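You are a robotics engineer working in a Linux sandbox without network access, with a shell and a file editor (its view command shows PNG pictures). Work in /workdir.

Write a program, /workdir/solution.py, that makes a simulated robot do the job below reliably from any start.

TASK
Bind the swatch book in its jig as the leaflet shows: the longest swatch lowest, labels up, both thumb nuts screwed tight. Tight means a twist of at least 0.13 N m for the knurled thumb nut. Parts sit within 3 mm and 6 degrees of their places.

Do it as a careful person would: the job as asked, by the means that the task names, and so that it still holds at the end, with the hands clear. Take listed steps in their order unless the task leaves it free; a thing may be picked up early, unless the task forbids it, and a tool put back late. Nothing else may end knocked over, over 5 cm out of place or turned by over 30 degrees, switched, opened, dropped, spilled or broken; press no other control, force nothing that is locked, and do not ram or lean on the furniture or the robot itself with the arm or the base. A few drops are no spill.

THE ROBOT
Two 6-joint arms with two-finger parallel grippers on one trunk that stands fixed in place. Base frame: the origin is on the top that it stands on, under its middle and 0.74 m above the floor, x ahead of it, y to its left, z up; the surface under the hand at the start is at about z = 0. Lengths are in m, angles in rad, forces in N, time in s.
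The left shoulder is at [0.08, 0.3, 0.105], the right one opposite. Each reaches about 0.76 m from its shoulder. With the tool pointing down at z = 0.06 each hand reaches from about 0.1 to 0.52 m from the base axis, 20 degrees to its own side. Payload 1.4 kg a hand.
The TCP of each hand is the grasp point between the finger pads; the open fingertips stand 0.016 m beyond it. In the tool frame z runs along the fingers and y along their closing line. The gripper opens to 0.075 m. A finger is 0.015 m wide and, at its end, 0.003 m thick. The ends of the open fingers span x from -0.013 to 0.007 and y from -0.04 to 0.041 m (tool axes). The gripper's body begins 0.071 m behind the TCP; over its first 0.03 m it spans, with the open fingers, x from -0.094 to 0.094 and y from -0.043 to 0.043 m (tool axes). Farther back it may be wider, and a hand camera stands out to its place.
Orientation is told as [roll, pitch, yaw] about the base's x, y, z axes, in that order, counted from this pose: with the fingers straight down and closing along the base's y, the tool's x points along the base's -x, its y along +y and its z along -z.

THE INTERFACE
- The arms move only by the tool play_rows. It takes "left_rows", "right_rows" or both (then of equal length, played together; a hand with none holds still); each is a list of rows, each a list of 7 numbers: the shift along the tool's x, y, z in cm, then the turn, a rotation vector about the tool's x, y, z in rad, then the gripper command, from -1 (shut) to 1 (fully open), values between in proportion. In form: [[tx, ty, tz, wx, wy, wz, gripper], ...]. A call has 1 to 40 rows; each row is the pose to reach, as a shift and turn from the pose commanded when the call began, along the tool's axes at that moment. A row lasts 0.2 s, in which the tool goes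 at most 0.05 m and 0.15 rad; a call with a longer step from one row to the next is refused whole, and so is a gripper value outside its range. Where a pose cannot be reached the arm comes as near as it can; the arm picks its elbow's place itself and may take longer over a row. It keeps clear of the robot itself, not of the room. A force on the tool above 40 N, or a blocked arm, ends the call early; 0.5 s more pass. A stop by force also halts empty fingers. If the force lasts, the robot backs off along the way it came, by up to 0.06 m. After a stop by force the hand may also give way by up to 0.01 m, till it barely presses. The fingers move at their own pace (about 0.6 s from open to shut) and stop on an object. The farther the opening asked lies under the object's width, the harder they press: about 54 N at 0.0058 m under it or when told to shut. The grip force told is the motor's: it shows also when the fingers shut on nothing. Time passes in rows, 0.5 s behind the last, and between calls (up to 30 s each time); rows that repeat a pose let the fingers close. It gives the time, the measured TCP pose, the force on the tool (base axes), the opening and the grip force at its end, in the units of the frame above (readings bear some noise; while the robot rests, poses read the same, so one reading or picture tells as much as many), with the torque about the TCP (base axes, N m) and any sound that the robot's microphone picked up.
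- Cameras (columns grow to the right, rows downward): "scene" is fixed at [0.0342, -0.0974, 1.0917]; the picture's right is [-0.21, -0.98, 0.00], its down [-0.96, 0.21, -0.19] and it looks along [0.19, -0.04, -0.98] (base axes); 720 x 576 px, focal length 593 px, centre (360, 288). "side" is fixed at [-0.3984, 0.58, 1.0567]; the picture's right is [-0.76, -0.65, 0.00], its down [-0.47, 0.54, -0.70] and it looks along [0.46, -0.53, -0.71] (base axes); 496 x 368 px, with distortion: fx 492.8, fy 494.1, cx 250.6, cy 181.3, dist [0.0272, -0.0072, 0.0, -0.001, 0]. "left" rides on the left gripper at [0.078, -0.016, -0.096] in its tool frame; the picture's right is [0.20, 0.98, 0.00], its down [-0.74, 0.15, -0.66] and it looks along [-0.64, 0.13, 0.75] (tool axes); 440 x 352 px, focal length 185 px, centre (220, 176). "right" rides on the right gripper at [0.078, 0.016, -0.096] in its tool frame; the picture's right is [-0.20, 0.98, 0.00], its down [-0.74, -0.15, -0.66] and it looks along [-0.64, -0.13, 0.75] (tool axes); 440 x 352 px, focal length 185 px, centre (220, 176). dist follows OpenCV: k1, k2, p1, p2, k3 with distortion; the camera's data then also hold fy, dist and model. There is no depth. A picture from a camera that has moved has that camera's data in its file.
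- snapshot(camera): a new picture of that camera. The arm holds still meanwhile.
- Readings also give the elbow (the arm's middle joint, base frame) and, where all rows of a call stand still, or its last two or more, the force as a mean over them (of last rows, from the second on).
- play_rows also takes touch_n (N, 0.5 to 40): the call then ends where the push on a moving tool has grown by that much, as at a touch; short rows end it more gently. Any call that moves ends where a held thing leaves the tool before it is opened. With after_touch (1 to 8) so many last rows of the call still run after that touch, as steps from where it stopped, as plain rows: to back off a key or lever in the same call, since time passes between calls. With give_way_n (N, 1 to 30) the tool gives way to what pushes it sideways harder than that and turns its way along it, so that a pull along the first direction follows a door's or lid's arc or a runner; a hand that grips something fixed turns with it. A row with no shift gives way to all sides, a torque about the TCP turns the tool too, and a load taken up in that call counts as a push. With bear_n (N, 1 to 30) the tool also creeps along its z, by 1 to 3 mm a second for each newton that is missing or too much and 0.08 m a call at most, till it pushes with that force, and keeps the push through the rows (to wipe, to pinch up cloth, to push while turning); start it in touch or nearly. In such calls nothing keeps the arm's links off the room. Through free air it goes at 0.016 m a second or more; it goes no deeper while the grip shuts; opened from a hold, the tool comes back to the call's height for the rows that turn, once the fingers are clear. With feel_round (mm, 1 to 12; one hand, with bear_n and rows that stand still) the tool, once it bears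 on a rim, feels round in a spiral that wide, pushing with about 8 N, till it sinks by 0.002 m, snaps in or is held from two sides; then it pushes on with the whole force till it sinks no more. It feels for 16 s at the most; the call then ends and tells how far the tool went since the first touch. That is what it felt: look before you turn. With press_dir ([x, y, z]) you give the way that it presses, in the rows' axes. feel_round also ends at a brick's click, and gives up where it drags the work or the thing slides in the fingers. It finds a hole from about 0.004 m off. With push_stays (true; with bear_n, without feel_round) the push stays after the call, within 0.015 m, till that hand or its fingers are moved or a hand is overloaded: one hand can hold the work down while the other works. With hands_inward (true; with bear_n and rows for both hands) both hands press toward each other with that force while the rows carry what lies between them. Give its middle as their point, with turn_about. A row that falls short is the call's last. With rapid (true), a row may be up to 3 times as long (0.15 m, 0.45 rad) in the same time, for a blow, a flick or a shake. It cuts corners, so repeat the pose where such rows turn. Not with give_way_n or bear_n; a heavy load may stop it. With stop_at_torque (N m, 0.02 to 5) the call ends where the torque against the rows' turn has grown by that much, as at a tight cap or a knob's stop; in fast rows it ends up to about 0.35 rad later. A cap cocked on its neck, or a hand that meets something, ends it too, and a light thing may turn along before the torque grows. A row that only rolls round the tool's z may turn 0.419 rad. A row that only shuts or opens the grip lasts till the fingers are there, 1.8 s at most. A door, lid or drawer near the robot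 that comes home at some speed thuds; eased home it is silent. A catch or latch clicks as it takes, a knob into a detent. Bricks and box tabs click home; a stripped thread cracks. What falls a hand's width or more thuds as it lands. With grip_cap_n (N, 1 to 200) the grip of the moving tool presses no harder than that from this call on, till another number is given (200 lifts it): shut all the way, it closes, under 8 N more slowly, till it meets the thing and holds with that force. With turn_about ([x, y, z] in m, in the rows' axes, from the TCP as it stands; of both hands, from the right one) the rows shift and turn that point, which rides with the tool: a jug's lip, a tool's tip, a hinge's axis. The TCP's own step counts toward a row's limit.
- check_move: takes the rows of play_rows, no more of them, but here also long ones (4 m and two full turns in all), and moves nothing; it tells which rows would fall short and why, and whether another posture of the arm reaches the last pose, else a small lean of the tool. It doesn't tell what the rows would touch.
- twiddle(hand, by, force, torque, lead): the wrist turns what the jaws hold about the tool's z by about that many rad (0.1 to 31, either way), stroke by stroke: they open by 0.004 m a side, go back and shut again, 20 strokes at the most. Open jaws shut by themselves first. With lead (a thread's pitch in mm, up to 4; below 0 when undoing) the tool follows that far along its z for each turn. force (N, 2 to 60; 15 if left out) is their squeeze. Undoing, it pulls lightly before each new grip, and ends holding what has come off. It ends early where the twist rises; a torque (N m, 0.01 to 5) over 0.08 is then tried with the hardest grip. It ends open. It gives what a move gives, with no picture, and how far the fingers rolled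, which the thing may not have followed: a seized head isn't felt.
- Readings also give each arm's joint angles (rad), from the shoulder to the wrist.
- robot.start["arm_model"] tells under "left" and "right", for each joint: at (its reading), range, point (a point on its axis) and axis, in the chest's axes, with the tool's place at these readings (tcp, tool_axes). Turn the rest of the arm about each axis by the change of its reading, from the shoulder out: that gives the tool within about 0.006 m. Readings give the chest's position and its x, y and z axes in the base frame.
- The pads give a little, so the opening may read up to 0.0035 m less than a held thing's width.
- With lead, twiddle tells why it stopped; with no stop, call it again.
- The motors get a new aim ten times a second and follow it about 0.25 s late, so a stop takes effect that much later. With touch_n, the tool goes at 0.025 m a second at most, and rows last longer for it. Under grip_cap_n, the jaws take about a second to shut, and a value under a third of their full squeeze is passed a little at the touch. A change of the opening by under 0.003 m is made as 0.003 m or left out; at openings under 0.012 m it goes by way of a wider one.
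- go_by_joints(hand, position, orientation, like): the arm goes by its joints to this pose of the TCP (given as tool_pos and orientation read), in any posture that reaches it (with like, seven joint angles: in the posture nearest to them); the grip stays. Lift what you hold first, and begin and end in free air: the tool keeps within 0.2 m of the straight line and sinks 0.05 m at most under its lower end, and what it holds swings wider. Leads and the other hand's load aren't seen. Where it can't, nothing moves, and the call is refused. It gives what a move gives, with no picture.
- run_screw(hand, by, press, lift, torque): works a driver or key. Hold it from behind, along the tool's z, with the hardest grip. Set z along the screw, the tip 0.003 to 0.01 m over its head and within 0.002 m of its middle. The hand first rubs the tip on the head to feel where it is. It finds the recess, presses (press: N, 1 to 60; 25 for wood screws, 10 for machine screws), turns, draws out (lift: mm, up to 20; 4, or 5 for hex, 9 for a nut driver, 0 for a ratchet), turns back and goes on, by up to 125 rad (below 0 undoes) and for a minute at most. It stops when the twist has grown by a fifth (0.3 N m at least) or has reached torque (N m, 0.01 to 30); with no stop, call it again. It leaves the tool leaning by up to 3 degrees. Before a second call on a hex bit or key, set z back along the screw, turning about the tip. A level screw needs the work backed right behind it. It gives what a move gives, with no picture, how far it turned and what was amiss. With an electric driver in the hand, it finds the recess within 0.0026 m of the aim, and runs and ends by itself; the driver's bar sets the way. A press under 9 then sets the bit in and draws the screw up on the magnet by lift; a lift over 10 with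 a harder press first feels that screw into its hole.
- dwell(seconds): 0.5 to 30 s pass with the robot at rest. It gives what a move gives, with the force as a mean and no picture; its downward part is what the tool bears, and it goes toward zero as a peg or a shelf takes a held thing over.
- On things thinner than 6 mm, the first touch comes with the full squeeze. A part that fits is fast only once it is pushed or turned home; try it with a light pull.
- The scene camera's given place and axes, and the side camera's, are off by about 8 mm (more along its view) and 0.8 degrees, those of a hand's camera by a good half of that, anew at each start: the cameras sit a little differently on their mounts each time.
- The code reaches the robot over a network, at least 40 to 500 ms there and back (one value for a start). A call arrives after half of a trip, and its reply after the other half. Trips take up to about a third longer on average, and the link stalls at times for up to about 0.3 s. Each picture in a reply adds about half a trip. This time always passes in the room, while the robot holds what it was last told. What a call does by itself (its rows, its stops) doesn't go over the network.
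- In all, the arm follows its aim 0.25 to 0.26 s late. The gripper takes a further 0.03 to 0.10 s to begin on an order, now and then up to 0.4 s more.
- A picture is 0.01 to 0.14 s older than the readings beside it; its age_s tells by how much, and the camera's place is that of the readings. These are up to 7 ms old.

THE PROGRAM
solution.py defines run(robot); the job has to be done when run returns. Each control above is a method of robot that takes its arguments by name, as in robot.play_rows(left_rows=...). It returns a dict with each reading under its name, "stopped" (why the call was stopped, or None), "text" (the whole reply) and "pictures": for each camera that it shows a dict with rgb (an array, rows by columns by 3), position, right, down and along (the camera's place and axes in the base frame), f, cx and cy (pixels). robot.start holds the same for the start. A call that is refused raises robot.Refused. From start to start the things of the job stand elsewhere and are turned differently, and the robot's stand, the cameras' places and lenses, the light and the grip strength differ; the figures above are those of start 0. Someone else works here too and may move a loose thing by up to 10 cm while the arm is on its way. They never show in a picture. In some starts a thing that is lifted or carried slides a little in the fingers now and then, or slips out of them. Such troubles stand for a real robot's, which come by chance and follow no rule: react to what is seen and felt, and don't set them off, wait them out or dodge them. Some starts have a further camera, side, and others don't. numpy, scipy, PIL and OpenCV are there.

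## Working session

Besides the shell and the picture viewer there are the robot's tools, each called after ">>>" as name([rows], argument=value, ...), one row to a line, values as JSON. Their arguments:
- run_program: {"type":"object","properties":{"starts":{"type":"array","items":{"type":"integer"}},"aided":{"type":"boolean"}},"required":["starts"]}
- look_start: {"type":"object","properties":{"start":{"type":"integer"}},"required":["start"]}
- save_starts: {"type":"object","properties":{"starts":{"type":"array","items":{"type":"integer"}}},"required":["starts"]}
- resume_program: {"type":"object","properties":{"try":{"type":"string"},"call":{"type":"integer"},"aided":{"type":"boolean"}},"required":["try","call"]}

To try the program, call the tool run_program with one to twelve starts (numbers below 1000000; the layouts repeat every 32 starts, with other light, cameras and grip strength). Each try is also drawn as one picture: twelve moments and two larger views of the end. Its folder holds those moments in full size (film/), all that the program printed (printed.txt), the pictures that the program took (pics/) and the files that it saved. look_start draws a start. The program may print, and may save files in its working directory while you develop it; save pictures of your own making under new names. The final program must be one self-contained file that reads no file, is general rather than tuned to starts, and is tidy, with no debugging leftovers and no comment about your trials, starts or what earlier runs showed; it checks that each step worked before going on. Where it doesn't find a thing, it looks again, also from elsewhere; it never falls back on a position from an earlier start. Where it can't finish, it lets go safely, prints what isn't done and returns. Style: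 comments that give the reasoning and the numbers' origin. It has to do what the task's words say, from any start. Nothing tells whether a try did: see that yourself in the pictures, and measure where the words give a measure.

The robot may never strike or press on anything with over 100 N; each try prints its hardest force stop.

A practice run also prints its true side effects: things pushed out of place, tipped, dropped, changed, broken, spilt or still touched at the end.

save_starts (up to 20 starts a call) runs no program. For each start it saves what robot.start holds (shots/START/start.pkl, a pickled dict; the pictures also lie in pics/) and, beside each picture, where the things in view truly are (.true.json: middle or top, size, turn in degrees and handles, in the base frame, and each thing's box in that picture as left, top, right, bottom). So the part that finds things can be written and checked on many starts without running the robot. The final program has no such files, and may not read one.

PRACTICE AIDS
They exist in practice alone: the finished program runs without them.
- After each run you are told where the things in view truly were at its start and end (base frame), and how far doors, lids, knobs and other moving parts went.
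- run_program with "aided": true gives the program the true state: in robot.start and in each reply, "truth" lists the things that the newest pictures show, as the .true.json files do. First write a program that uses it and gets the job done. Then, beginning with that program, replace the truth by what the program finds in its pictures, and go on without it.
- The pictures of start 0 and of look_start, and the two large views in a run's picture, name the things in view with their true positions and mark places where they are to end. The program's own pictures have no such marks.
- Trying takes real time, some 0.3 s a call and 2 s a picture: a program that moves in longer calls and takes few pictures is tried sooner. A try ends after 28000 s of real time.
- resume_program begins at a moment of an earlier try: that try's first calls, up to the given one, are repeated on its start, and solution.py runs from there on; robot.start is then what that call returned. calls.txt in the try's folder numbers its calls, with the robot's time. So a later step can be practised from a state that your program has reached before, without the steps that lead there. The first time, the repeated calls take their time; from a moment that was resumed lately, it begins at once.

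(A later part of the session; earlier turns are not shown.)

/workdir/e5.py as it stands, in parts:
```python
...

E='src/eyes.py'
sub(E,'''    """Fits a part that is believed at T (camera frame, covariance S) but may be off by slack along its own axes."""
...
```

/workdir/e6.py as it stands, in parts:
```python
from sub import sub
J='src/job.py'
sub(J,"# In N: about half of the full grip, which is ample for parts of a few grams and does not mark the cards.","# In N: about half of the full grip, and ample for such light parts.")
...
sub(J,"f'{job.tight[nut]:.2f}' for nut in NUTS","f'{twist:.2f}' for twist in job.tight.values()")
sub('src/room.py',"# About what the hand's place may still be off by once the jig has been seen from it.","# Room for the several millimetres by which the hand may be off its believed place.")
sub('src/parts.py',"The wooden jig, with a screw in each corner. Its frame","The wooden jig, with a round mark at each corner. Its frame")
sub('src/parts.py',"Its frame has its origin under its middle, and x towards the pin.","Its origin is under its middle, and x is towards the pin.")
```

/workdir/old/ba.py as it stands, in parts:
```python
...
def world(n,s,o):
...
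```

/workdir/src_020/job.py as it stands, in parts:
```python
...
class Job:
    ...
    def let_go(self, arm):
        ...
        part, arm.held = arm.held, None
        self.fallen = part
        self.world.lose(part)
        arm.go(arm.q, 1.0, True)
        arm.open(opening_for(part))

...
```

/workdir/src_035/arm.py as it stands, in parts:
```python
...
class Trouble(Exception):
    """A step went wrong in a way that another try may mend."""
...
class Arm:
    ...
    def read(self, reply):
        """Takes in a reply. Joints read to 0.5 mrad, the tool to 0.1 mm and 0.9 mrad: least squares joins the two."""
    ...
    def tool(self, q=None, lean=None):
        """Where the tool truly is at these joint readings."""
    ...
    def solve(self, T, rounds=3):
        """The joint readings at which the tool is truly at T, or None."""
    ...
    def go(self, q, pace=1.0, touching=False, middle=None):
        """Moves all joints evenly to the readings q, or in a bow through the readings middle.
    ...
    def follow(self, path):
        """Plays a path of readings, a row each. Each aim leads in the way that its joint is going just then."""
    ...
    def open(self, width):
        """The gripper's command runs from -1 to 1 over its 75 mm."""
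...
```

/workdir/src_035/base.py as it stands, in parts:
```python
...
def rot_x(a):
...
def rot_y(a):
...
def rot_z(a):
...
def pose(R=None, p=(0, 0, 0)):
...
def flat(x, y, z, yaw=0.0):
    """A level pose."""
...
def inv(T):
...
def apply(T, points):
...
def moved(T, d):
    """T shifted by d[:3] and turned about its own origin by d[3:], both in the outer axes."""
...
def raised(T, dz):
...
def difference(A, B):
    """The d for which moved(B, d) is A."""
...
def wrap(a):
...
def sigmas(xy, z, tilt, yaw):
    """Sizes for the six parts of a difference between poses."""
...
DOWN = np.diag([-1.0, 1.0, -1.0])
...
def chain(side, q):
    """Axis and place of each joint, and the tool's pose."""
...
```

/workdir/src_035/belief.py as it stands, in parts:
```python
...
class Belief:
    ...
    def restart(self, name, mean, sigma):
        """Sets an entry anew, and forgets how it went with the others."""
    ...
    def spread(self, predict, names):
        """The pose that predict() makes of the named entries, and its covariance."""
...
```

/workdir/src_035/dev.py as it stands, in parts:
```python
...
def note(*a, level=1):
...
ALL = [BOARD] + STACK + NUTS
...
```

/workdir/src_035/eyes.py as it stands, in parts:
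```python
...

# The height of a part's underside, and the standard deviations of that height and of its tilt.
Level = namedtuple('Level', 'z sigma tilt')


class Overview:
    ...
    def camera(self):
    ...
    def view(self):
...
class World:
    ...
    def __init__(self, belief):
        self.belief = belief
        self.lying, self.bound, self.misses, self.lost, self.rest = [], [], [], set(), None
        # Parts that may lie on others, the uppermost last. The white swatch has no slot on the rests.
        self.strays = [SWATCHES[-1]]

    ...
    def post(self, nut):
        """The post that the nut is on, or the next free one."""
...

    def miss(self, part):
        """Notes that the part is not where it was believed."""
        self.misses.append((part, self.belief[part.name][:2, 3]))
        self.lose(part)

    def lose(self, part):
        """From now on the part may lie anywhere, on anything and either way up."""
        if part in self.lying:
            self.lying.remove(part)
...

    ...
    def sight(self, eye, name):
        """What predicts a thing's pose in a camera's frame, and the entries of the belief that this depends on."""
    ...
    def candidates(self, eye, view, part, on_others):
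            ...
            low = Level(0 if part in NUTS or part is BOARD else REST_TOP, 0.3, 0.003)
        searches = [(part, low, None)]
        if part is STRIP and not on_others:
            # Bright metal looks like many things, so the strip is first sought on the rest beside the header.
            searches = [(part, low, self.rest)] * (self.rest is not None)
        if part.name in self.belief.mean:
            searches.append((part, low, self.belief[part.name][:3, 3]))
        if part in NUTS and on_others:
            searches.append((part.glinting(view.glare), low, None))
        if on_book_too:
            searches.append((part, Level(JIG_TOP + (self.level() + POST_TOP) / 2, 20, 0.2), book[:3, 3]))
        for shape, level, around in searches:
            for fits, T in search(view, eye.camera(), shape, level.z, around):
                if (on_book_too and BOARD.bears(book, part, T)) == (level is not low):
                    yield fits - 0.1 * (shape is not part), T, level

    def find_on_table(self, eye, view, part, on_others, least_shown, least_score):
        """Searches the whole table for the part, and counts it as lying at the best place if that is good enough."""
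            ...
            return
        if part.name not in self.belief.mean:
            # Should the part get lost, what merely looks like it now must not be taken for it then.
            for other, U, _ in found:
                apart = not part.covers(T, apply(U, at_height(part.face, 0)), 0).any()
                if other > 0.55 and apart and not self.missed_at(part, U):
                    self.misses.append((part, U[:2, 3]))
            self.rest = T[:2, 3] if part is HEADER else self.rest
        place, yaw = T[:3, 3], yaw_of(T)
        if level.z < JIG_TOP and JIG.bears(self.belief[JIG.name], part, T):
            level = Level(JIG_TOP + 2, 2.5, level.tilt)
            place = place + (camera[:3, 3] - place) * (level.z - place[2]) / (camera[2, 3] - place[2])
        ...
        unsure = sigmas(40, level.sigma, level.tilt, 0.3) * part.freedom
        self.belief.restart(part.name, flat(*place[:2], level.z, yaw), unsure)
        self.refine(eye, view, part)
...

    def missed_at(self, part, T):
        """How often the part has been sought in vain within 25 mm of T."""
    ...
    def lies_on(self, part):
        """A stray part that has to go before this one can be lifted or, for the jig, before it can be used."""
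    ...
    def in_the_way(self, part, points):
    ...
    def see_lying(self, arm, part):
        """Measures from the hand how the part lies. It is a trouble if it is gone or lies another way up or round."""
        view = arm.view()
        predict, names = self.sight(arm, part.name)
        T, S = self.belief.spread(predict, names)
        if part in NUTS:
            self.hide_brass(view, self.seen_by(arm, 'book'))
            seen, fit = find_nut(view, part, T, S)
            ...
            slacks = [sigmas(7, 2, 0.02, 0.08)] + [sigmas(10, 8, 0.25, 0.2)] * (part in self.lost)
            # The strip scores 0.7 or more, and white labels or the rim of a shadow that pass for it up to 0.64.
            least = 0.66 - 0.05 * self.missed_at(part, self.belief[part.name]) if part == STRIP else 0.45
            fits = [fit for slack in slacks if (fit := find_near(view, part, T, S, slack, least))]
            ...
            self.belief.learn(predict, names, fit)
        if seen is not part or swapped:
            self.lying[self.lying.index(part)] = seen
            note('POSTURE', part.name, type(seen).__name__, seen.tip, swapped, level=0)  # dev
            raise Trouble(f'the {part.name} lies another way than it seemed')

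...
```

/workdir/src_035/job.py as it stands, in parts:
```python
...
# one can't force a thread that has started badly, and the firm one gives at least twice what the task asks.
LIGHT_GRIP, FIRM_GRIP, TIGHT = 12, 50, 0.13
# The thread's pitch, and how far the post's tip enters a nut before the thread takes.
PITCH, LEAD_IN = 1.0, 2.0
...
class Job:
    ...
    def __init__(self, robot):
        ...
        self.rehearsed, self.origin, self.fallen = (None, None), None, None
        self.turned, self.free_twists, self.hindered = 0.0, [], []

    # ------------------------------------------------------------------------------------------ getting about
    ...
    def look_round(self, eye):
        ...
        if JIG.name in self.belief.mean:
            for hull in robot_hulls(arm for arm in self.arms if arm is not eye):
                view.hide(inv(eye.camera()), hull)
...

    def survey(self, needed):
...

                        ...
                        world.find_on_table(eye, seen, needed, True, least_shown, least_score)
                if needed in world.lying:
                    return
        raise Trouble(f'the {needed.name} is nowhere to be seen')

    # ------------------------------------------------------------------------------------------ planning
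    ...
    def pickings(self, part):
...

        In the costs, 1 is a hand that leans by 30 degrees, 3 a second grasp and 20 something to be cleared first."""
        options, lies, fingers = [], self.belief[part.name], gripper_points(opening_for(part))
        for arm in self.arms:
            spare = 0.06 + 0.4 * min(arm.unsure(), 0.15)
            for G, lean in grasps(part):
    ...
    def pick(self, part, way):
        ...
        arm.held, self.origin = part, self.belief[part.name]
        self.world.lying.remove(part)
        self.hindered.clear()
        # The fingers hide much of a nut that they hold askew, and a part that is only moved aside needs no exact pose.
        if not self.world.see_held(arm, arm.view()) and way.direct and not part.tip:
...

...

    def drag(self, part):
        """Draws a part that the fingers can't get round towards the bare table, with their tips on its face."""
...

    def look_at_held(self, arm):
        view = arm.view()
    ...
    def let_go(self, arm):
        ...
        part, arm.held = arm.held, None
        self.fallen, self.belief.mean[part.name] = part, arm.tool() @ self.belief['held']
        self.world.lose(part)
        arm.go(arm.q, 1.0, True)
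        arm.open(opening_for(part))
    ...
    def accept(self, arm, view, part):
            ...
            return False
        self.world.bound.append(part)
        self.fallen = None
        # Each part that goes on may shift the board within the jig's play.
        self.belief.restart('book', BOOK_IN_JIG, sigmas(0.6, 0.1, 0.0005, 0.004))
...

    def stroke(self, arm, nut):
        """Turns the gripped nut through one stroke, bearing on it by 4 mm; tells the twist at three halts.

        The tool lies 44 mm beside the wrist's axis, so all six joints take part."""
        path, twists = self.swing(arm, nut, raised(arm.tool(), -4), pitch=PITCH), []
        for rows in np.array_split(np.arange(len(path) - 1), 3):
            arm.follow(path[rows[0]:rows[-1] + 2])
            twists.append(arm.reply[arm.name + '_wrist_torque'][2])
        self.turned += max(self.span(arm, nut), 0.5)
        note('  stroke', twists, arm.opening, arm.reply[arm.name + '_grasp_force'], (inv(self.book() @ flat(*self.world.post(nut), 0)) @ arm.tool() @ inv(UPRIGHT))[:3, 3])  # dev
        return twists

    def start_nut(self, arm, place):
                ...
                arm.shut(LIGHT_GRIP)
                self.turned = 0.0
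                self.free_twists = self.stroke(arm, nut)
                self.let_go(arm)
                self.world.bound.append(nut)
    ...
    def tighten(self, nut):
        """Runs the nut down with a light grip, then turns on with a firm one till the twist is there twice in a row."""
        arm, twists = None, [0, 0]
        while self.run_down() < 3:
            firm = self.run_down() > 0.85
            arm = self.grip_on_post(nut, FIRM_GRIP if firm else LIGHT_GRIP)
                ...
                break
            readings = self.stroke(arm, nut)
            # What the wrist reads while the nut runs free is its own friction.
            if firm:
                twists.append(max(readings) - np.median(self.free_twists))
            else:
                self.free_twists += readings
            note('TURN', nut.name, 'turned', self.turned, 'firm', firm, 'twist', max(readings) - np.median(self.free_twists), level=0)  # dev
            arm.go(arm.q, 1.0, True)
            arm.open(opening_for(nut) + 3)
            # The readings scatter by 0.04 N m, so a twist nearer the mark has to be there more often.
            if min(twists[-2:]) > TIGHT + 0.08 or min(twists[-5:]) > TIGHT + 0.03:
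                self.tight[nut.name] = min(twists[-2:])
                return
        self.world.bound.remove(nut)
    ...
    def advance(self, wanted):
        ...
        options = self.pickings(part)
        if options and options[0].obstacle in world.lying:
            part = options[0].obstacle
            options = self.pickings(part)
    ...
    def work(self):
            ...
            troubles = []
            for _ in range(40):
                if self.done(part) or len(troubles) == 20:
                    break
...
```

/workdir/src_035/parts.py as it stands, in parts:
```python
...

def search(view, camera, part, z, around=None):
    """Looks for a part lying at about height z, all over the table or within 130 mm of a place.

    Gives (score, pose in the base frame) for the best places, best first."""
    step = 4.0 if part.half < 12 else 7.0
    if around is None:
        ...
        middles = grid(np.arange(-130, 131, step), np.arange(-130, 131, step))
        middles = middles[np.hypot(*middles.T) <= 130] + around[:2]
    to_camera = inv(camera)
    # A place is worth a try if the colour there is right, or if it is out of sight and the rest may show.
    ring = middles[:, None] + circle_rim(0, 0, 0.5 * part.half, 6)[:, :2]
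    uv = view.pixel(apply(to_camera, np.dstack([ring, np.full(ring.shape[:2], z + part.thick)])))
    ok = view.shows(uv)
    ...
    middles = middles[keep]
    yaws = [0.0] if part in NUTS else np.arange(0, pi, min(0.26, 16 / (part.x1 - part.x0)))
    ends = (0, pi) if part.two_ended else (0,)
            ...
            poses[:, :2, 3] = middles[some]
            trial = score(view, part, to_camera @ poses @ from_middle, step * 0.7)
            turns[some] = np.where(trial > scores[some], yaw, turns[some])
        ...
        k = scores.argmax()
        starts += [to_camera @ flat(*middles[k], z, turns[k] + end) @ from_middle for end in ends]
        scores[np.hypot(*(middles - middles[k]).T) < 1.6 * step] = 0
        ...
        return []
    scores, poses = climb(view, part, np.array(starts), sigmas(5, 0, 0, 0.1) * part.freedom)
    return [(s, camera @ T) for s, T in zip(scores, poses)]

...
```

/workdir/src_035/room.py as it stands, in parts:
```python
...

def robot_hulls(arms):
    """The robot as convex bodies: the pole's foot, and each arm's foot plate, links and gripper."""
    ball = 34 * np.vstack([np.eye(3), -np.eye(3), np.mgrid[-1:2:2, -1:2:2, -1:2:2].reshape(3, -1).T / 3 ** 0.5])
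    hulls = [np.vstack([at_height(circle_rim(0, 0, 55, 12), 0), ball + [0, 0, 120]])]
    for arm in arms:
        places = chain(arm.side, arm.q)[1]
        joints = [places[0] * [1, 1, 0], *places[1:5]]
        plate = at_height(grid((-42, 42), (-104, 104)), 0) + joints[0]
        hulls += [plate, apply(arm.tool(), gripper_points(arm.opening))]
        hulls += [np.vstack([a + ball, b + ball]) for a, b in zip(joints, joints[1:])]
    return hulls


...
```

```bash
cd /workdir && cat > e36.py <<'EOF'
from sub import sub
P,R,E,J='src/parts.py','src/room.py','src/eyes.py','src/job.py'
# ---- search with a roll
sub(P,'''def search(view, camera, part, z, around=None):
    """Looks for a part lying at about height z, all over the table or within 130 mm of a place.

    Gives (score, pose in the base frame) for the best places, best first."""
''','''def search(view, camera, part, z, around=None, roll=0.0):
    """Looks for a part at about height z, flat or rolled up on a long edge, anywhere or within 130 mm of a place.

    Gives (score, pose in the base frame) for the best places, best first."""
''')
sub(P,"<= 130] + around[:2]\n    to_camera = inv(camera)\n","<= 130] + around\n    to_camera, rolled = inv(camera), pose(rot_x(roll), (0, 0, part.half * sin(roll)))\n")
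sub(P,"np.full(ring.shape[:2], z + part.thick)","np.full(ring.shape[:2], z + rolled[2, 3] + part.thick)")
sub(P,"np.arange(0, pi, min(0.26, 16 / (part.x1 - part.x0)))","np.arange(0, 2 * pi if roll else pi, min(0.26, 16 / (part.x1 - part.x0)))")
sub(P,"to_camera @ poses @ from_middle, step","to_camera @ poses @ rolled @ from_middle, step")
sub(P,"starts += [to_camera @ flat(*middles[k], z, turns[k] + end) @ from_middle for end in ends]",
      "starts += [to_camera @ flat(*middles[k], z, turns[k]) @ rolled @ pose(rot_z(end)) @ from_middle for end in ends]")
sub(P,"    scores, poses = climb(view, part, np.array(starts), sigmas(5, 0, 0, 0.1) * part.freedom)\n",
      "    spread = sigmas(5, 4, 0.1, 0.1) if roll else sigmas(5, 0, 0, 0.1) * part.freedom\n    scores, poses = climb(view, part, np.array(starts), spread)\n")
# ---- robot hulls
sub(R,'''def robot_hulls(arms):
    """The robot as convex bodies: the pole's foot, and each arm's foot plate, links and gripper."""
    ball = 34 * np.vstack([np.eye(3), -np.eye(3), np.mgrid[-1:2:2, -1:2:2, -1:2:2].reshape(3, -1).T / 3 ** 0.5])
    hulls = [np.vstack([at_height(circle_rim(0, 0, 55, 12), 0), ball + [0, 0, 120]])]
    for arm in arms:
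        places = chain(arm.side, arm.q)[1]
        joints = [places[0] * [1, 1, 0], *places[1:5]]
        plate = at_height(grid((-42, 42), (-104, 104)), 0) + joints[0]
        hulls += [plate, apply(arm.tool(), gripper_points(arm.opening))]
        hulls += [np.vstack([a + ball, b + ball]) for a, b in zip(joints, joints[1:])]
    return hulls
''','''def robot_hulls(arms, eye):
    """The robot as convex bodies: the pole's foot, and each arm's foot plate, links and gripper.

    Of the arm whose camera is the eye, only the plate and the first link can come into sight."""
    ball = np.vstack([np.eye(3), -np.eye(3), np.mgrid[-1:2:2, -1:2:2, -1:2:2].reshape(3, -1).T / 3 ** 0.5])
    hulls = [np.vstack([at_height(circle_rim(0, 0, 55, 12), 0), 34 * ball + [0, 0, 120]])]
    for arm in arms:
        places = chain(arm.side, arm.q)[1]
        foot = places[0] * [1, 1, 0]
        # The elbow's ball is the largest because of the forearm's crank.
        joints = [at + radius * ball for at, radius in zip([foot, *places[1:5]], (38, 48, 80, 50, 40))]
        bodies = [at_height(grid((-42, 42), (-104, 104)), 0) + foot, *map(np.vstack, zip(joints, joints[1:])),
                  apply(arm.tool(), gripper_points(arm.opening))]
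        hulls += bodies[:2] if arm is eye else bodies
    return hulls
''')
sub(J,"robot_hulls(arm for arm in self.arms if arm is not eye)","robot_hulls(self.arms, eye)")
# ---- last known places
sub(E,'''# The height of a part's underside, and the standard deviations of that height and of its tilt.
Level = namedtuple('Level', 'z sigma tilt')
''','''def steep(T):
    """Whether a card leans by more than 35 degrees. The fingers would only stand it on its edge."""
    return T[2, 2] < cos(radians(35))


# The height of what a part lies on, the standard deviations of that height and of its tilt, and how far it is rolled.
Level = namedtuple('Level', 'z sigma tilt roll', defaults=[0.0])
''')
sub(E,'''        self.lying, self.bound, self.misses, self.lost, self.rest = [], [], [], set(), None
''','''        self.lying, self.bound, self.lost = [], [], set()
        # By name: where a part was last known to be, and what else looked like it when it was first seen.
        self.last, self.doubles = {}, {}
        self.misses = []
''')
sub(E,'''    def lose(self, part):
        """From now on the part may lie anywhere, on anything and either way up."""
''','''    def take(self, part):
        """The part is in a hand. Should it get lost, what merely looked like it must not be taken for it."""
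        self.lying.remove(part)
        self.misses += [(part, at) for at in self.doubles.pop(part.name, []) if hypot(*at - self.last[part.name]) > 25]

    def lose(self, part):
        """From now on the part may lie anywhere, on anything and either way up."""
''')
sub(E,'''        searches = [(part, low, None)]
        if part is STRIP and not on_others:
            # Bright metal looks like many things, so the strip is first sought on the rest beside the header.
            searches = [(part, low, self.rest)] * (self.rest is not None)
        if part.name in self.belief.mean:
            searches.append((part, low, self.belief[part.name][:3, 3]))
        if part in NUTS and on_others:
            searches.append((part.glinting(view.glare), low, None))
        if on_book_too:
            searches.append((part, Level(JIG_TOP + (self.level() + POST_TOP) / 2, 20, 0.2), book[:3, 3]))
        for shape, level, around in searches:
            for fits, T in search(view, eye.camera(), shape, level.z, around):
                if (on_book_too and BOARD.bears(book, part, T)) == (level is not low):
                    yield fits - 0.1 * (shape is not part), T, level
''','''        # Bright metal looks like many things, so at first the strip is sought only where it is expected.
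        searches = [(part, low, None)] if on_others or part is not STRIP else []
        if part.name in self.last:
            # Only a hand comes near enough to tell a card that leans or stands on its edge.
            rolls = (0.9, 1.5) if part in STACK and isinstance(eye, Arm) else ()
            searches += [(part, low._replace(roll=roll), self.last[part.name]) for roll in (0, *rolls)]
        if part in NUTS and on_others:
            searches.append((part.glinting(view.glare), low, None))
        if on_book_too:
            searches.append((part, Level(JIG_TOP + (self.level() + POST_TOP) / 2, 20, 0.2), book[:2, 3]))
        for shape, level, around in searches:
            for fits, T in search(view, eye.camera(), shape, level.z, around, level.roll):
                on_book = on_book_too and BOARD.bears(book, part, T)
                if on_book == (level.z != low.z):
                    # The book's white step and its row of labels have about the strip's size and colour.
                    on_labels = part is STRIP and on_book and (inv(book) @ T)[0, 3] < HEADER.x0
                    yield fits - 0.1 * (shape is not part or on_labels or level.roll > 0), T, level
''')
sub(E,'''                if part.name in self.belief.mean:
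                    fits += 0.15 * np.exp(-np.sum((T - self.belief[part.name])[:2, 3] ** 2) / 150 ** 2) - 0.05
''','''                if part.name in self.last:
                    fits += 0.15 * np.exp(-(hypot(*T[:2, 3] - self.last[part.name]) / 150) ** 2) - 0.05
''')
sub(E,'''        if part.name not in self.belief.mean:
            # Should the part get lost, what merely looks like it now must not be taken for it then.
            for other, U, _ in found:
                apart = not part.covers(T, apply(U, at_height(part.face, 0)), 0).any()
                if other > 0.55 and apart and not self.missed_at(part, U):
                    self.misses.append((part, U[:2, 3]))
            self.rest = T[:2, 3] if part is HEADER else self.rest
''','''        if part.name not in self.belief.mean:
            doubles = self.doubles[part.name] = []
            for other, U, _ in found:
                apart = not part.covers(T, apply(U, at_height(part.face, 0)), 0).any()
                if other > 0.55 and apart and all(hypot(*U[:2, 3] - at) > 25 for at in doubles):
                    doubles.append(U[:2, 3])
            # The strip shares the header's rest.
            for known in (part, STRIP) if part is HEADER else (part,):
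                self.last.setdefault(known.name, T[:2, 3])
''')
sub(E,"self.belief.restart(part.name, flat(*place[:2], level.z, yaw), unsure)","self.belief.restart(part.name, T if level.roll else flat(*place[:2], level.z, yaw), unsure)")
sub(E,'''        view = arm.view()
        predict, names = self.sight(arm, part.name)
        T, S = self.belief.spread(predict, names)
        if part in NUTS:
''','''        view, was_steep = arm.view(), steep(self.belief[part.name])
        predict, names = self.sight(arm, part.name)
        T, S = self.belief.spread(predict, names)
        if part in NUTS:
''')
sub(E,'''        if seen is not part or swapped:
            self.lying[self.lying.index(part)] = seen
            note('POSTURE', part.name, type(seen).__name__, seen.tip, swapped, level=0)  # dev
''','''        if fit.score > 0.66:
            self.last[part.name] = self.belief[part.name][:2, 3]
        if seen is not part or swapped or steep(self.belief[part.name]) != was_steep:
            self.lying[self.lying.index(part)] = seen
            note('POSTURE', part.name, type(seen).__name__, seen.tip, swapped, 'tilt', np.degrees(acos(self.belief[part.name][2, 2])), level=0)  # dev
''')
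sub(J,'''        self.world.lying.remove(part)
        self.hindered.clear()
''','''        self.world.take(part)
        self.hindered.clear()
''')
sub(J,'''        self.fallen, self.belief.mean[part.name] = part, arm.tool() @ self.belief['held']
        self.world.lose(part)
''','''        self.fallen = part
        self.world.lose(part, arm.tool() @ self.belief['held'])
''')
sub(E,'''    def lose(self, part):
        """From now on the part may lie anywhere, on anything and either way up."""
''','''    def lose(self, part, T=None):
        """From now on the part may lie anywhere, on anything and either way up; most likely it is near the pose T."""
        if T is not None:
            self.belief.mean[part.name], self.last[part.name] = T, T[:2, 3]
''')
# ---- close look
sub(J,'''                if needed in world.lying:
                    return
        raise Trouble(f'the {needed.name} is nowhere to be seen')
''','''                if bearing == PARKED and needed.name in world.last:
                    self.look_closely(needed, least_shown, least_score)
                if needed in world.lying:
                    return
        raise Trouble(f'the {needed.name} is nowhere to be seen')

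    def look_closely(self, part, least_shown, least_score):
        """Looks by hand from up to three sides at where a missing part last was: on its edge it hardly shows from afar.

        From 95 mm back, and leaning so that its camera looks more steeply down, the hand sees some 100 mm all round."""
        if part in self.world.lying:
            return
        options, sides, shape = [], [], gripper_points(75)
        for arm in self.arms:
            for yaw in np.arange(12) * pi / 6:
                spot = flat(*self.world.last[part.name], 0, yaw)
                if self.room.allows(arm, q := arm.solve(spot @ pose(rot_y(-0.35) @ DOWN) @ flat(0, 0, -95), 1), shape):
                    options.append((strain(q), yaw, arm, q))
        for _, yaw, arm, q in sorted(options, key=lambda option: option[0]):
            if part not in self.world.lying and len(sides) < 3 and all(abs(wrap(yaw - side)) > 1 for side in sides):
                sides.append(yaw)
                self.travel(arm, q)
                arm.open(75)
                self.world.find_on_table(arm, self.look_round(arm), part, True, least_shown, least_score)
''')
# ---- drag
old=open(J).read()
a=old.index("    def drag(self, part):"); b=old.index("    def look_at_held(self, arm):")
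new='''    def pull(self, part):
        """Where in its frame the fingertips come down on a part that is to be dragged, and their way from there."""
        lies, spot = self.belief[part.name], np.array([(part.x0 + part.x1) / 2, 0, part.thick])
        middle, rim = apply(lies, spot), apply(lies, at_height(part.rim, 0))

        def bare(points, ways):
            return np.mean([self.table.at(self.table.distance, points + out * ways) > 0 for out in (15, 25, 35)], 0)

        if not steep(lies):
            # A flat part goes towards the bare table or, where all sides are alike, towards the robot.
            normals = at_height(part.rim[:, 2:], 0) @ lies[:3, :3].T
            way = (bare(rim, normals) @ normals / len(rim) - 0.05 * middle / np.linalg.norm(middle)) * [1, 1, 0]
            way /= np.linalg.norm(way)
            return spot + way @ lies[:3, :3] * [1, 1, 0] * max(part.half - 14, 0), DRAG * way
        way, rise = np.r_[lies[:2, 2], 0] / hypot(*lies[:2, 2]), np.ptp(rim[:, 2]) / 2
        if lies[2, 2] > cos(radians(65)):
            # One that leans is pressed down and drawn away from what props it up.
            return spot, min(DRAG, 1.8 * part.half) * way - [0, 0, rise]
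        # One that stands is pushed over to its barer side, at 0.7 of its height. The fingers start 11 mm clear of it.
        way = max(way, -way, key=lambda way: bare(rim, way).mean())
        return apply(inv(lies), middle - 18 * way + [0, 0, 0.4 * rise + 8]), (18 + rise) * way

    def drag(self, part):
        """Moves a part that the fingers can't get round with their closed tips, so that it lies flat and free."""
        self.survey(part)
        (spot, way), fingers, options = self.pull(part), gripper_points(4), []
        # Aimed 8 mm under the face, the fingertips press with about 5 N. Any descent comes first.
        shifts = [np.r_[share * way[:2], min(share / 0.3, 1) * way[2] - 8, 0, 0, 0] for share in np.linspace(0, 1, 14)]

        def goal():
            return flat(*apply(self.belief[part.name], spot))

        for arm in self.arms:
            for G, cost in grasps(NUTS[0]):
                G = raised(G, NUTS[0].reach_below)
                T = goal() @ G
                qs = [arm.solve(U, 1) for U in (raised(T, 25), moved(T, shifts[0]), moved(T, shifts[-1]))]
                if (all(self.room.allows(arm, q, fingers) for q in qs)
                        and not self.world.in_the_way(part, apply(T, fingers))):
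                    # The camera is off the tool's axis along x: it should not see a steep part edge on.
                    cost += 2 * abs(self.belief[part.name][:2, 2] @ G[:2, 1])
                    options.append((cost + max(map(strain, qs)), arm, G))
        if not options:
            self.hindered.clear()
            self.world.miss(part)
            raise Trouble(f'the {part.name} is out of reach')
        _, arm, G = min(options, key=lambda option: option[0])
        note('DRAG', part.name, arm.name, way, 'tilt', np.degrees(acos(self.belief[part.name][2, 2])), 'at', goal()[:3, 3], 'tool x', G[:3, 0], level=0)  # dev
        self.travel(arm, self.reach(arm, goal() @ G))
        arm.open(opening_for(part))
        self.world.see_lying(arm, part)
        arm.open(4)
        self.approach(arm, goal, lambda: inv(G), np.zeros((1, 3)), (20, 8), lambda: None, 2.5)
        self.sink(arm, goal(), inv(G), 8)
        before = arm.tool()
        arm.follow(np.array([self.reach(arm, moved(before, shift)) for shift in shifts]))
        note('  dragged', difference(arm.tool(), before)[:3], arm.reply[arm.name + '_ft_force'])  # dev
        arm.go(arm.q, 1.0, True)
        self.world.miss(part)
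        self.world.lose(part, moved(self.belief[part.name], np.r_[way, 0, 0, 0]))
        self.hindered.clear()
        self.failed.clear()
        self.survey(part.upright)

'''
open(J,'w').write(old[:a]+new+old[b:])
sub(J,'''        options, lies, fingers = [], self.belief[part.name], gripper_points(opening_for(part))
        for arm in self.arms:
''','''        options, lies, fingers = [], self.belief[part.name], gripper_points(opening_for(part))
        for arm in () if steep(lies) else self.arms:
''')
sub(J,"        if options and options[0].obstacle in world.lying:\n","        if options and options[0].obstacle in world.lying and world.lies_on(options[0].obstacle) != part:\n")
sub(J,"for _ in range(40):\n                if self.done(part) or len(troubles) == 20:","for _ in range(60):\n                if self.done(part) or len(troubles) == 30:")
EOF
python e36.py && python build.py && python t_lint.py
```

```text
2531 lines
unused [('run', 2420)]
local unused probes 374 {'poses'}
local unused outline 581 {'eye'}
undefined {'refusal'}
2434 lines; over 120: 0 max 120
no docstring: []
```

```bash
cd /workdir && cat > e37.py <<'EOF'
from sub import sub
P,R,E,J='src/parts.py','src/room.py','src/eyes.py','src/job.py'
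sub(E,'''        self.misses += [(part, at) for at in self.doubles.pop(part.name, []) if hypot(*at - self.last[part.name]) > 25]
''','''        origin = self.belief[part.name][:2, 3]
        self.misses += [(part, at) for at in self.doubles.pop(part.name, []) if np.linalg.norm(at - origin) > 25]
''')
sub(E,"all(hypot(*U[:2, 3] - at) > 25 for at in doubles)","all(np.linalg.norm(U[:2, 3] - at) > 25 for at in doubles)")
sub(E,"np.exp(-(hypot(*T[:2, 3] - self.last[part.name]) / 150) ** 2)","np.exp(-np.sum((T[:2, 3] - self.last[part.name]) ** 2) / 150 ** 2)")
sub(E,'''    def miss(self, part):
        """Notes that the part is not where it was believed."""
        self.misses.append((part, self.belief[part.name][:2, 3]))
        self.lose(part)
''','''    def miss(self, part, T=None):
        """Notes that the part is no longer where it was believed."""
        self.misses.append((part, self.belief[part.name][:2, 3]))
        self.lose(part, T)
''')
sub(J,'''        self.world.miss(part)
        self.world.lose(part, moved(''','''        self.world.miss(part, moved(''')
sub(E,"        if fit.score > 0.66:\n","        if fit.score > SURE:\n")
sub(E,'''            # The strip scores 0.7 or more, and white labels or the rim of a shadow that pass for it up to 0.64.
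            least = 0.66 - 0.05 *''','''            least = SURE - 0.05 *''')
sub(E,'''# The height of what a part lies on,''','''# From near by the strip scores 0.7 or more, and white labels or the rim of a shadow that pass for it up to 0.64.
SURE = 0.66
# The height of what a part lies on,''')
# ---- strokes
sub(J,'''    def stroke(self, arm, nut):
        """Turns the gripped nut through one stroke, bearing on it by 4 mm; tells the twist at three halts.

        The tool lies 44 mm beside the wrist's axis, so all six joints take part."""
        path, twists = self.swing(arm, nut, raised(arm.tool(), -4), pitch=PITCH), []
        for rows in np.array_split(np.arange(len(path) - 1), 3):
            arm.follow(path[rows[0]:rows[-1] + 2])
            twists.append(arm.reply[arm.name + '_wrist_torque'][2])
        self.turned += max(self.span(arm, nut), 0.5)
        note('  stroke', twists, arm.opening, arm.reply[arm.name + '_grasp_force'], (inv(self.book() @ flat(*self.world.post(nut), 0)) @ arm.tool() @ inv(UPRIGHT))[:3, 3])  # dev
        return twists
''','''    def stroke(self, arm, nut, halts=3):
        """Turns the gripped nut through one stroke, bearing on it by 4 mm; yields the wrist's torque at each halt.

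        The tool lies 44 mm beside the wrist's axis, so all six joints take part."""
        path = self.swing(arm, nut, raised(arm.tool(), -4), pitch=PITCH)
        for rows in np.array_split(np.arange(len(path) - 1), min(halts, len(path) - 1)):
            self.turned += max(self.span(arm, nut), 0.5) / halts
            arm.follow(path[rows[0]:rows[-1] + 2])
            note('  stroke', arm.reply[arm.name + '_wrist_torque'][2], arm.opening, arm.reply[arm.name + '_grasp_force'], (inv(self.book() @ flat(*self.world.post(nut), 0)) @ arm.tool() @ inv(UPRIGHT))[:3, 3])  # dev
            yield arm.reply[arm.name + '_wrist_torque'][2]

    def firm_stroke(self, arm, nut):
        """Notes the twist every 0.7 rad, and ends once it is ample: a seated nut would work out of slipping pads."""
        self.twists.append([])
        for torque in self.stroke(arm, nut, max(round(self.span(arm, nut) / 0.7), 3)):
            # What the wrist reads while the nut runs free is its own friction.
            self.twists[-1].append(torque - np.median(self.free_torques))
            if self.twists[-1][-1] > AMPLE:
                break
''')
sub(J,'''                self.turned = 0.0
                self.free_twists = self.stroke(arm, nut)
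''','''                self.turned, self.twists = 0.0, []
                self.free_torques = list(self.stroke(arm, nut))
''')
sub(J,'''        arm, twists = None, [0, 0]
        while self.run_down() < 3:
''','''        arm = None
        while self.run_down() < 3:
''')
sub(J,'''            readings = self.stroke(arm, nut)
            # What the wrist reads while the nut runs free is its own friction.
            if firm:
                twists.append(max(readings) - np.median(self.free_twists))
            else:
                self.free_twists += readings
            note('TURN', nut.name, 'turned', self.turned, 'firm', firm, 'twist', max(readings) - np.median(self.free_twists), level=0)  # dev
            arm.go(arm.q, 1.0, True)
            arm.open(opening_for(nut) + 3)
            # The readings scatter by 0.04 N m, so a twist nearer the mark has to be there more often.
            if min(twists[-2:]) > TIGHT + 0.08 or min(twists[-5:]) > TIGHT + 0.03:
''','''            if firm:
                self.firm_stroke(arm, nut)
            else:
                self.free_torques += self.stroke(arm, nut)
            note('TURN', nut.name, 'turned', self.turned, 'firm', firm, 'twist', self.twists[-1] if firm else np.array(self.free_torques[-3:]) - np.median(self.free_torques), level=0)  # dev
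            arm.go(arm.q, 1.0, True)
            arm.open(opening_for(nut) + 3)
            # A twist nearer the mark has to be there more often.
            twists = [0] + [max(readings) for readings in self.twists if readings]
            if min(twists[-2:]) > AMPLE or min(twists[-5:]) > TIGHT + 0.03:
''')
sub(J,'''            self.world.bound.append(part)
            self.turned = 0.0
''','''            self.world.bound.append(part)
            self.turned, self.twists = 0.0, []
''')
sub(J,"        self.turned, self.free_twists, self.hindered = 0.0, [], []\n","        self.turned, self.free_torques, self.twists, self.hindered = 0.0, [], [], []\n")
sub(J,'''LIGHT_GRIP, FIRM_GRIP, TIGHT = 12, 50, 0.13
''','''LIGHT_GRIP, FIRM_GRIP = 12, 50
# In N m: the task's twist, and that with twice the 0.04 by which the wrist's readings scatter.
TIGHT, AMPLE = 0.13, 0.21
''')
EOF
python e37.py && python build.py && python t_lint.py; grep -n "TURN" runs/035_start1028/notes.txt | tail -32; grep -n "TURN" runs/035_start1040/notes.txt | tail -14
```

```text
2541 lines
unused [('run', 2430)]
local unused probes 374 {'poses'}
local unused outline 581 {'eye'}
undefined {'refusal'}
2444 lines; over 120: 0 max 120
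no docstring: []
932:0 595 TURN first thumb nut turned 8.1 firm False twist 0.00
940:0 606 TURN first thumb nut turned 12.1 firm False twist 0.01
946:0 615 TURN first thumb nut turned 16.1 firm False twist 0.02
952:0 624 TURN first thumb nut turned 20.1 firm False twist 0.01
958:0 633 TURN first thumb nut turned 24.2 firm False twist 0.01
964:0 642 TURN first thumb nut turned 28.2 firm False twist 0.01
970:0 651 TURN first thumb nut turned 32.2 firm True twist 0.02
976:0 660 TURN first thumb nut turned 36.2 firm True twist 0.39
982:0 669 TURN first thumb nut turned 40.3 firm True twist 0.48
1085:0 750 TURN second thumb nut turned 5.1 firm False twist 0.01
1093:0 762 TURN second thumb nut turned 9.1 firm False twist 0.00
1101:0 774 TURN second thumb nut turned 13.2 firm False twist 0.02
1108:0 785 TURN second thumb nut turned 17.2 firm False twist 0.01
1115:0 796 TURN second thumb nut turned 21.2 firm False twist 0.01
1121:0 806 TURN second thumb nut turned 25.2 firm False twist 0.04
1126:0 815 TURN second thumb nut turned 29.3 firm False twist -0.00
1133:0 826 TURN second thumb nut turned 33.3 firm True twist 0.02
1174:0 885 TURN second thumb nut turned 37.3 firm True twist 0.12
1205:0 929 TURN second thumb nut turned 41.3 firm True twist 0.15
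1247:0 990 TURN second thumb nut turned 45.4 firm True twist 0.20
1290:0 1051 TURN second thumb nut turned 49.4 firm True twist 0.27
1298:0 1063 TURN second thumb nut turned 53.4 firm True twist 0.29
925:0 604 TURN first thumb nut turned 24.7 firm False twist 0.03
931:0 613 TURN first thumb nut turned 28.9 firm False twist 0.01
938:0 623 TURN first thumb nut turned 33.0 firm True twist 0.12
944:0 632 TURN first thumb nut turned 37.1 firm True twist 0.45
950:0 641 TURN first thumb nut turned 41.2 firm True twist 0.47
1061:0 722 TURN second thumb nut turned 8.2 firm False twist 0.02
1067:0 732 TURN second thumb nut turned 12.4 firm False twist 0.00
1073:0 742 TURN second thumb nut turned 16.5 firm False twist 0.00
1079:0 752 TURN second thumb nut turned 20.6 firm False twist 0.00
1085:0 762 TURN second thumb nut turned 24.7 firm False twist 0.04
1090:0 771 TURN second thumb nut turned 28.9 firm False twist -0.01
1095:0 780 TURN second thumb nut turned 33.0 firm True twist 0.07
1101:0 790 TURN second thumb nut turned 37.1 firm True twist 0.53
1107:0 800 TURN second thumb nut turned 41.2 firm True twist 0.55
```

```bash
cd /workdir && cat > x_old.py <<'EOF'
_restore = restore
def restore(robot, blob):
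    job = _restore(robot, blob)
    if not job.world.last:
        job.world.last = {p.name: job.belief[p.name][:2, 3] for p in ALL if p.name in job.belief.mean}
        job.free_torques = getattr(job, 'free_twists', [])
    return job
EOF
python - <<'EOF'
import pickle
for r in ('035_start1039','033_start1029','035_start1036','035_start1028','035_start1049'):
    L=pickle.load(open(f'runs/{r}/log.pkl','rb')); print(r,[(k,v[0]) for k,v in L['states'].items()][8:24])
EOF
python nn.py 035_start1039 385 470 0 header; python nn.py 033_start1029 555 580 0 strip
```

```text
035_start1039 [(8, 319), (9, 347), ('t364', 364), ('t418', 418), ('t439', 439), ('t462', 462), ('t474', 474), ('t559', 559), ('t634', 634), ('t719', 719), ('t802', 802), ('t885', 885), ('t970', 970), ('t1053', 1053), ('t1136', 1136), ('t1219', 1219)]
033_start1029 [(8, 386), (9, 475), (10, 524), ('t542', 542), ('t571', 571), ('t584', 584), ('t597', 597), ('t610', 610), ('t624', 624), ('t646', 646), ('t658', 658), ('t693', 693), ('t699', 699), ('t722', 722), ('t734', 734), ('t774', 774)]
035_start1036 [(8, 354), (9, 385), (10, 414), ('t431', 431), ('t448', 448), ('t461', 461), ('t471', 471), ('t475', 475), ('t500', 500), ('t526', 526), ('t554', 554), ('t565', 565), ('t591', 591), ('t626', 626), ('t652', 652), ('t670', 670)]
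035_start1028 [(8, 345), (9, 448), (10, 488), (11, 523), (12, 671), ('t838', 838), ('t855', 855), ('t871', 871), ('t896', 896), ('t912', 912), ('t942', 942), ('t960', 960), ('t976', 976), ('t1001', 1001), ('t1017', 1017), ('t1035', 1035)]
035_start1049 [(7, 312), (8, 345), ('t357', 357), ('t406', 406), ('t453', 453), ('t500', 500), ('t510', 510), (9, 547), ('t558', 558), ('t582', 582), ('t596', 596), (10, 645), (11, 677), (12, 835)]
387    TRUE header [371.0, 154.0, 22.0] yaw -88.0 tilt 49
388    TRUE header [371.0, 154.0, 22.0] yaw -88.0 tilt 49
389    TRUE header [371.0, 154.0, 22.0] yaw -88.0 tilt 49
396    TRUE header [371.0, 154.0, 22.0] yaw -88.0 tilt 49
397    TRUE header [371.0, 154.0, 22.0] yaw -88.0 tilt 49
398    TRUE header [371.0, 154.0, 22.0] yaw -88.0 tilt 49
407    TRUE header [371.0, 154.0, 22.0] yaw -88.0 tilt 49
407 PICK header card left cost 1.44 G 9.9 -10.0 flip False
413    TRUE header [371.0, 154.0, 22.0] yaw -88.0 tilt 49
415    TRUE header [371.0, 154.0, 22.0] yaw -88.0 tilt 49
418    TRUE header [371.0, 154.0, 22.0] yaw -88.0 tilt 49
418 TROUBLE the left arm cannot take up the pose
418 PICK header card left cost 1.65 G -4.1 -20.0 flip False
421    TRUE header [371.0, 154.0, 22.0] yaw -88.0 tilt 49
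423    TRUE header [371.0, 154.0, 22.0] yaw -88.0 tilt 49
426    TRUE header [371.0, 154.0, 22.0] yaw -88.0 tilt 49
428    TRUE header [371.0, 154.0, 22.0] yaw -88.0 tilt 49
430    TRUE header [371.0, 154.0, 22.0] yaw -88.0 tilt 49
434    TRUE header [371.0, 154.0, 22.0] yaw -88.0 tilt 49
437 SHORT left [-3.2 2.7 -18.3 -0.01 0.02 0.03] False
438 TROUBLE the left arm was stopped: stopped in row 3 (left hand): the held thing left the tool; the commanded pose is now the measured one
445    TRUE header [372.0, 156.0, 22.0] yaw -90.0 tilt 50
445 PICK header card right cost 3.6 G -12.0 0.00 slant False tip False spot [120.0 100.0 -0.26]
451    TRUE header [372.0, 156.0, 22.0] yaw -90.0 tilt 50
453    TRUE header [372.0, 156.0, 22.0] yaw -90.0 tilt 50
455    TRUE header [372.0, 156.0, 22.0] yaw -90.0 tilt 50
458    TRUE header [372.0, 156.0, 22.0] yaw -90.0 tilt 50
462 TROUBLE the fingers missed the header card
468    TRUE header [373.0, 148.0, 28.0] yaw -90.0 tilt 87
468 PICK header card right cost 4.1 G -2.1 10.0 slant False tip False spot [140.0 40.0 -1.31]
555    TRUE bindin [391.0, -108.0, 14.0] yaw 136.0 tilt 180
557    TRUE bindin [391.0, -108.0, 14.0] yaw 136.0 tilt 180
559    TRUE bindin [391.0, -108.0, 14.0] yaw 136.0 tilt 180
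561    TRUE bindin [391.0, -108.0, 14.0] yaw 136.0 tilt 180
565    TRUE bindin [392.0, -104.0, 12.0] yaw 133.0 tilt 159
567 SHORT right 0.03 t: 1045.5
left_tool_pos: [-0.2089, 0.5746, 0.1575]
left_orientation: [-0.005, -0.201, 2.354]
left_ft_force: [0.7, -0.5, 0.7]
left_wrist_torque: [-0.02
568 TROUBLE the right arm was stopped: stopped in row 5 (right hand): the held thing left the tool; the commanded pose is now the measured one
574    TRUE bindin [408.0, -104.0, 13.0] yaw 77.0 tilt 90
578    TRUE bindin [408.0, -104.0, 13.0] yaw 77.0 tilt 90
578 PICK binding strip right cost 25.3 G 0.00 -0.00 flip False
```

```bash
cd /workdir && python build.py resume 035_start1039 t364 x_old.py
```

```text
resume at call 364
2553 lines
```

>>> resume_program(try="035_start1039", call=364, aided=true)

```text
start 1039: the program ran to its end; ended at 5657 s after 1916 calls; force stops 0; side effects: none; picture: runs/036_start1039/film.png
truly, at the start (base frame, m): back board middle [0.404, 0.42, 0.025], turned 171.0 degrees; black swatch card middle [0.263, -0.098, 0.014], turned -84.0 degrees; blue swatch card middle [0.263, 0.405, 0.014], turned -90.0 degrees; green swatch card middle [0.263, 0.575, 0.014], turned -90.0 degrees; red swatch card middle [0.246, 0.071, 0.014], turned -84.0 degrees; orange swatch card middle [0.263, 0.49, 0.014], turned -90.0 degrees; yellow swatch card middle [0.272, -0.183, 0.014], turned -84.0 degrees; pink swatch card middle [0.263, 0.32, 0.014], turned -90.0 degrees; white swatch card middle [0.127, 0.143, 0.002], turned -177.0 degrees; header card middle [0.403, 0.068, 0.014], turned -94.0 degrees; binding strip middle [0.396, -0.012, 0.014], turned -94.0 degrees; knurled thumb nut middle [0.038, -0.108, 0.007], turned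 -130.0 degrees; knurled thumb nut middle [0.439, -0.276, 0.007], turned 119.0 degrees; binding leaflet middle [0.588, 0.274, 0.133], turned -85.0 degrees; folded blue t-shirt middle [0.605, -0.26, 0.031], turned 3.0 degrees; ribbed rest middle [0.263, 0.445, 0.006], turned -90.0 degrees
truly, at the end (base frame, m): back board middle [0.3, 0.201, 0.035], turned -90.0 degrees; black swatch card middle [0.292, 0.2, 0.016], turned -90.0 degrees; blue swatch card middle [0.296, 0.202, 0.02], turned -90.0 degrees; green swatch card middle [0.302, 0.201, 0.024], turned -90.0 degrees; red swatch card middle [0.309, 0.201, 0.028], turned -90.0 degrees; orange swatch card middle [0.315, 0.201, 0.032], turned -90.0 degrees; yellow swatch card middle [0.322, 0.201, 0.036], turned -90.0 degrees; pink swatch card middle [0.326, 0.201, 0.04], turned -90.0 degrees; white swatch card middle [0.333, 0.202, 0.044], turned -90.0 degrees; header card middle [0.371, 0.156, 0.023], turned -90.0 degrees; binding strip middle [0.404, -0.009, 0.014], turned -94.0 degrees; knurled thumb nut middle [0.038, -0.108, 0.007], turned -130.0 degrees; knurled thumb nut middle [0.439, -0.276, 0.007], turned 119.0 degrees
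the header card is not where it was
calls 1916 troubles 30 []
```

```bash
cd /workdir && python nn.py 036_start1039 0 200 1 header | grep -v "trim" | head -90
```

```text
3    TRUE header [371.0, 154.0, 22.0] yaw -88.0 tilt 49
3   find header card score 0.21 agree 0.60 0.39 off [3.2 0.72 -6.8 -2.3 0.27 0.45]
3   in place header card off [99.0 99.0 99.0 9900.0 9900.0 9900.0]
7    TRUE header [371.0, 154.0, 22.0] yaw -88.0 tilt 49
7 scene scene header card 0.54 [376.5 148.9 7.0] 2.9
7 scene scene header card 0.54 [376.5 148.9 7.0] 2.9
13    TRUE header [371.0, 154.0, 22.0] yaw -88.0 tilt 49
13 scene left arm header card 0.68 [368.7 159.0 25.4] 0.07
13 PICK header card left cost 1.00 G 12.0 -0.00 flip False
16    TRUE header [371.0, 154.0, 22.0] yaw -88.0 tilt 49
16   find jig score 0.66 agree 0.95 0.95 off [-0.33 -0.00 0.15 0.33 0.25 -0.14]
16   jig True 2.6
16   posts 0.45 2.6 [0.00 0.00 0.00 0.00 0.00 0.00]
18    TRUE header [371.0, 154.0, 22.0] yaw -88.0 tilt 49
18   find jig score 0.70 agree 0.95 0.95 off [0.53 -0.46 0.15 0.29 0.10 -0.14]
18   jig True 6.4
18   posts 0.39 6.4 [0.00 0.00 0.00 0.00 0.00 0.00]
23    TRUE header [371.0, 154.0, 22.0] yaw -88.0 tilt 49
23   find header card score 0.55 agree 0.27 0.36 off [-7.7 -1.75 -3.3 3.9 0.44 -2.5]
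23   find header card score 0.68 agree 0.22 0.59 off [-8.6 -0.67 3.6 69.5 -0.01 -0.30]
23   ink 0.59 0.89
23   ends 0.46 0.33
23   moved 576.8
23 POSTURE header card Header 0.00 False tilt 39.6
23 TROUBLE the header card lies another way than it seemed
27    TRUE header [371.0, 154.0, 22.0] yaw -88.0 tilt 49
27 DRAG header card left [3.4 -49.9 -18.7] tilt 39.6 at [374.3 154.0 19.8] tool x [0.00 1.00 0.00]
33    TRUE header [371.0, 154.0, 22.0] yaw -88.0 tilt 49
33   find header card score 0.53 agree 0.55 0.60 off [0.68 -1.32 0.69 14.5 -1.56 4.0]
33   find header card score 0.51 agree 0.61 0.74 off [1.32 1.02 1.77 16.9 -0.97 2.8]
33   ink 0.66 0.71
33   ends 0.58 0.03
33   moved 165.4
38   dragged [3.6 -31.5 -17.4] [-6.2 8.3 2.4]
45    TRUE header [371.0, 155.0, 22.0] yaw -89.0 tilt 50
45 scene scene header card 0.45 [356.1 173.7 52.6] 0.25
45 scene scene header card 0.45 [356.1 173.7 52.6] 0.25
51    TRUE header [371.0, 155.0, 22.0] yaw -89.0 tilt 50
51 scene left arm header card 0.57 [370.6 157.8 25.1] 0.06
54    TRUE header [371.0, 155.0, 22.0] yaw -89.0 tilt 50
54 scene left arm header card 0.45 [376.2 161.1 24.0] 0.07
63    TRUE header [371.0, 155.0, 22.0] yaw -89.0 tilt 50
63 scene right arm header card 0.65 [371.7 154.4 24.0] 0.07
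63 PICK header card left cost 25.1 G 0.00 -0.00 flip False
72    TRUE header [371.0, 155.0, 22.0] yaw -89.0 tilt 50
72   find jig score 0.71 agree 0.86 0.89 off [0.65 0.92 0.03 0.29 -0.01 0.17]
72   jig True 11.9
72   posts 0.37 11.9 [0.00 0.00 0.00 0.00 0.00 0.00]
74    TRUE header [371.0, 155.0, 22.0] yaw -89.0 tilt 50
74   find jig score 0.70 agree 0.94 0.94 off [0.10 0.03 0.19 0.30 0.05 -0.07]
74   jig True 1.64
74   posts 0.36 1.64 [0.00 0.00 0.00 0.00 0.00 0.00]
79    TRUE header [371.0, 155.0, 22.0] yaw -89.0 tilt 50
79   find header card score 0.29 agree 0.38 0.23 off [1.65 0.38 -2.0 -1.58 -0.21 -3.9]
79   find header card score 0.78 agree 0.36 0.87 off [-4.8 -11.0 8.8 86.6 -1.45 -3.9]
79   ink 0.88 0.98
79   ends 0.85 0.02
79   moved 63.1
79 POSTURE header card Header 0.00 False tilt 49.6
79 TROUBLE the header card lies another way than it seemed
83    TRUE header [371.0, 155.0, 22.0] yaw -89.0 tilt 50
83 DRAG header card left [1.75 -50.0 -21.4] tilt 49.6 at [374.5 155.8 22.8] tool x [0.00 1.00 0.00]
89    TRUE header [371.0, 155.0, 22.0] yaw -89.0 tilt 50
89   find header card score 0.46 agree 0.70 0.69 off [1.45 -1.66 0.69 0.29 0.52 -0.33]
89   find header card score 0.46 agree 0.70 0.69 off [1.45 -1.67 0.69 0.28 0.54 -0.30]
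89   ink 0.58 0.73
89   ends 0.50 0.03
94   dragged [2.2 -26.6 -20.5] [-6.0 9.9 3.1]
101    TRUE header [371.0, 156.0, 23.0] yaw -89.0 tilt 50
101 scene scene header card 0.46 [400.7 161.5 7.0] 0.83
101 scene scene header card 0.46 [400.7 161.5 7.0] 0.83
107    TRUE header [371.0, 156.0, 23.0] yaw -89.0 tilt 50
107 scene left arm header card 0.49 [365.6 154.8 29.7] 0.06
110    TRUE header [371.0, 156.0, 23.0] yaw -89.0 tilt 50
110 scene left arm header card 0.37 [545.6 -280.7 7.0] 0.92
119    TRUE header [371.0, 156.0, 23.0] yaw -89.0 tilt 50
119 scene right arm header card 0.60 [375.5 162.1 18.9] 0.02
119 PICK header card left cost 25.1 G 0.00 -0.00 flip False
128    TRUE header [371.0, 156.0, 23.0] yaw -89.0 tilt 50
128   find header card score 0.33 agree 0.29 0.37 off [3.8 -1.78 -4.8 -1.18 4.0 -15.0]
128   find header card score 0.31 agree 0.31 0.28 off [1.39 0.19 -1.58 12.8 -2.7 -0.88]
128 TROUBLE the header card is not where it was
131    TRUE header [371.0, 156.0, 23.0] yaw -89.0 tilt 50
131   find header card score 0.21 agree 0.57 0.42 off [2.7 1.74 -4.8 -4.7 -4.8 0.23]
131   in place header card off [99.0 99.0 99.0 9900.0 9900.0 9900.0]
137    TRUE header [371.0, 156.0, 23.0] yaw -89.0 tilt 50
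137 scene scene header card 0.43 [402.5 160.8 7.0] 2.7
137 scene scene header card 0.43 [402.5 160.8 7.0] 2.7
143    TRUE header [371.0, 156.0, 23.0] yaw -89.0 tilt 50
143 scene left arm header card 0.52 [365.6 155.3 30.5] 0.09
```

```bash
cd /workdir && python vm.py 036_start1039:13,33,63,79,89,7 z1.2 n3
```

```text
(no output)
```

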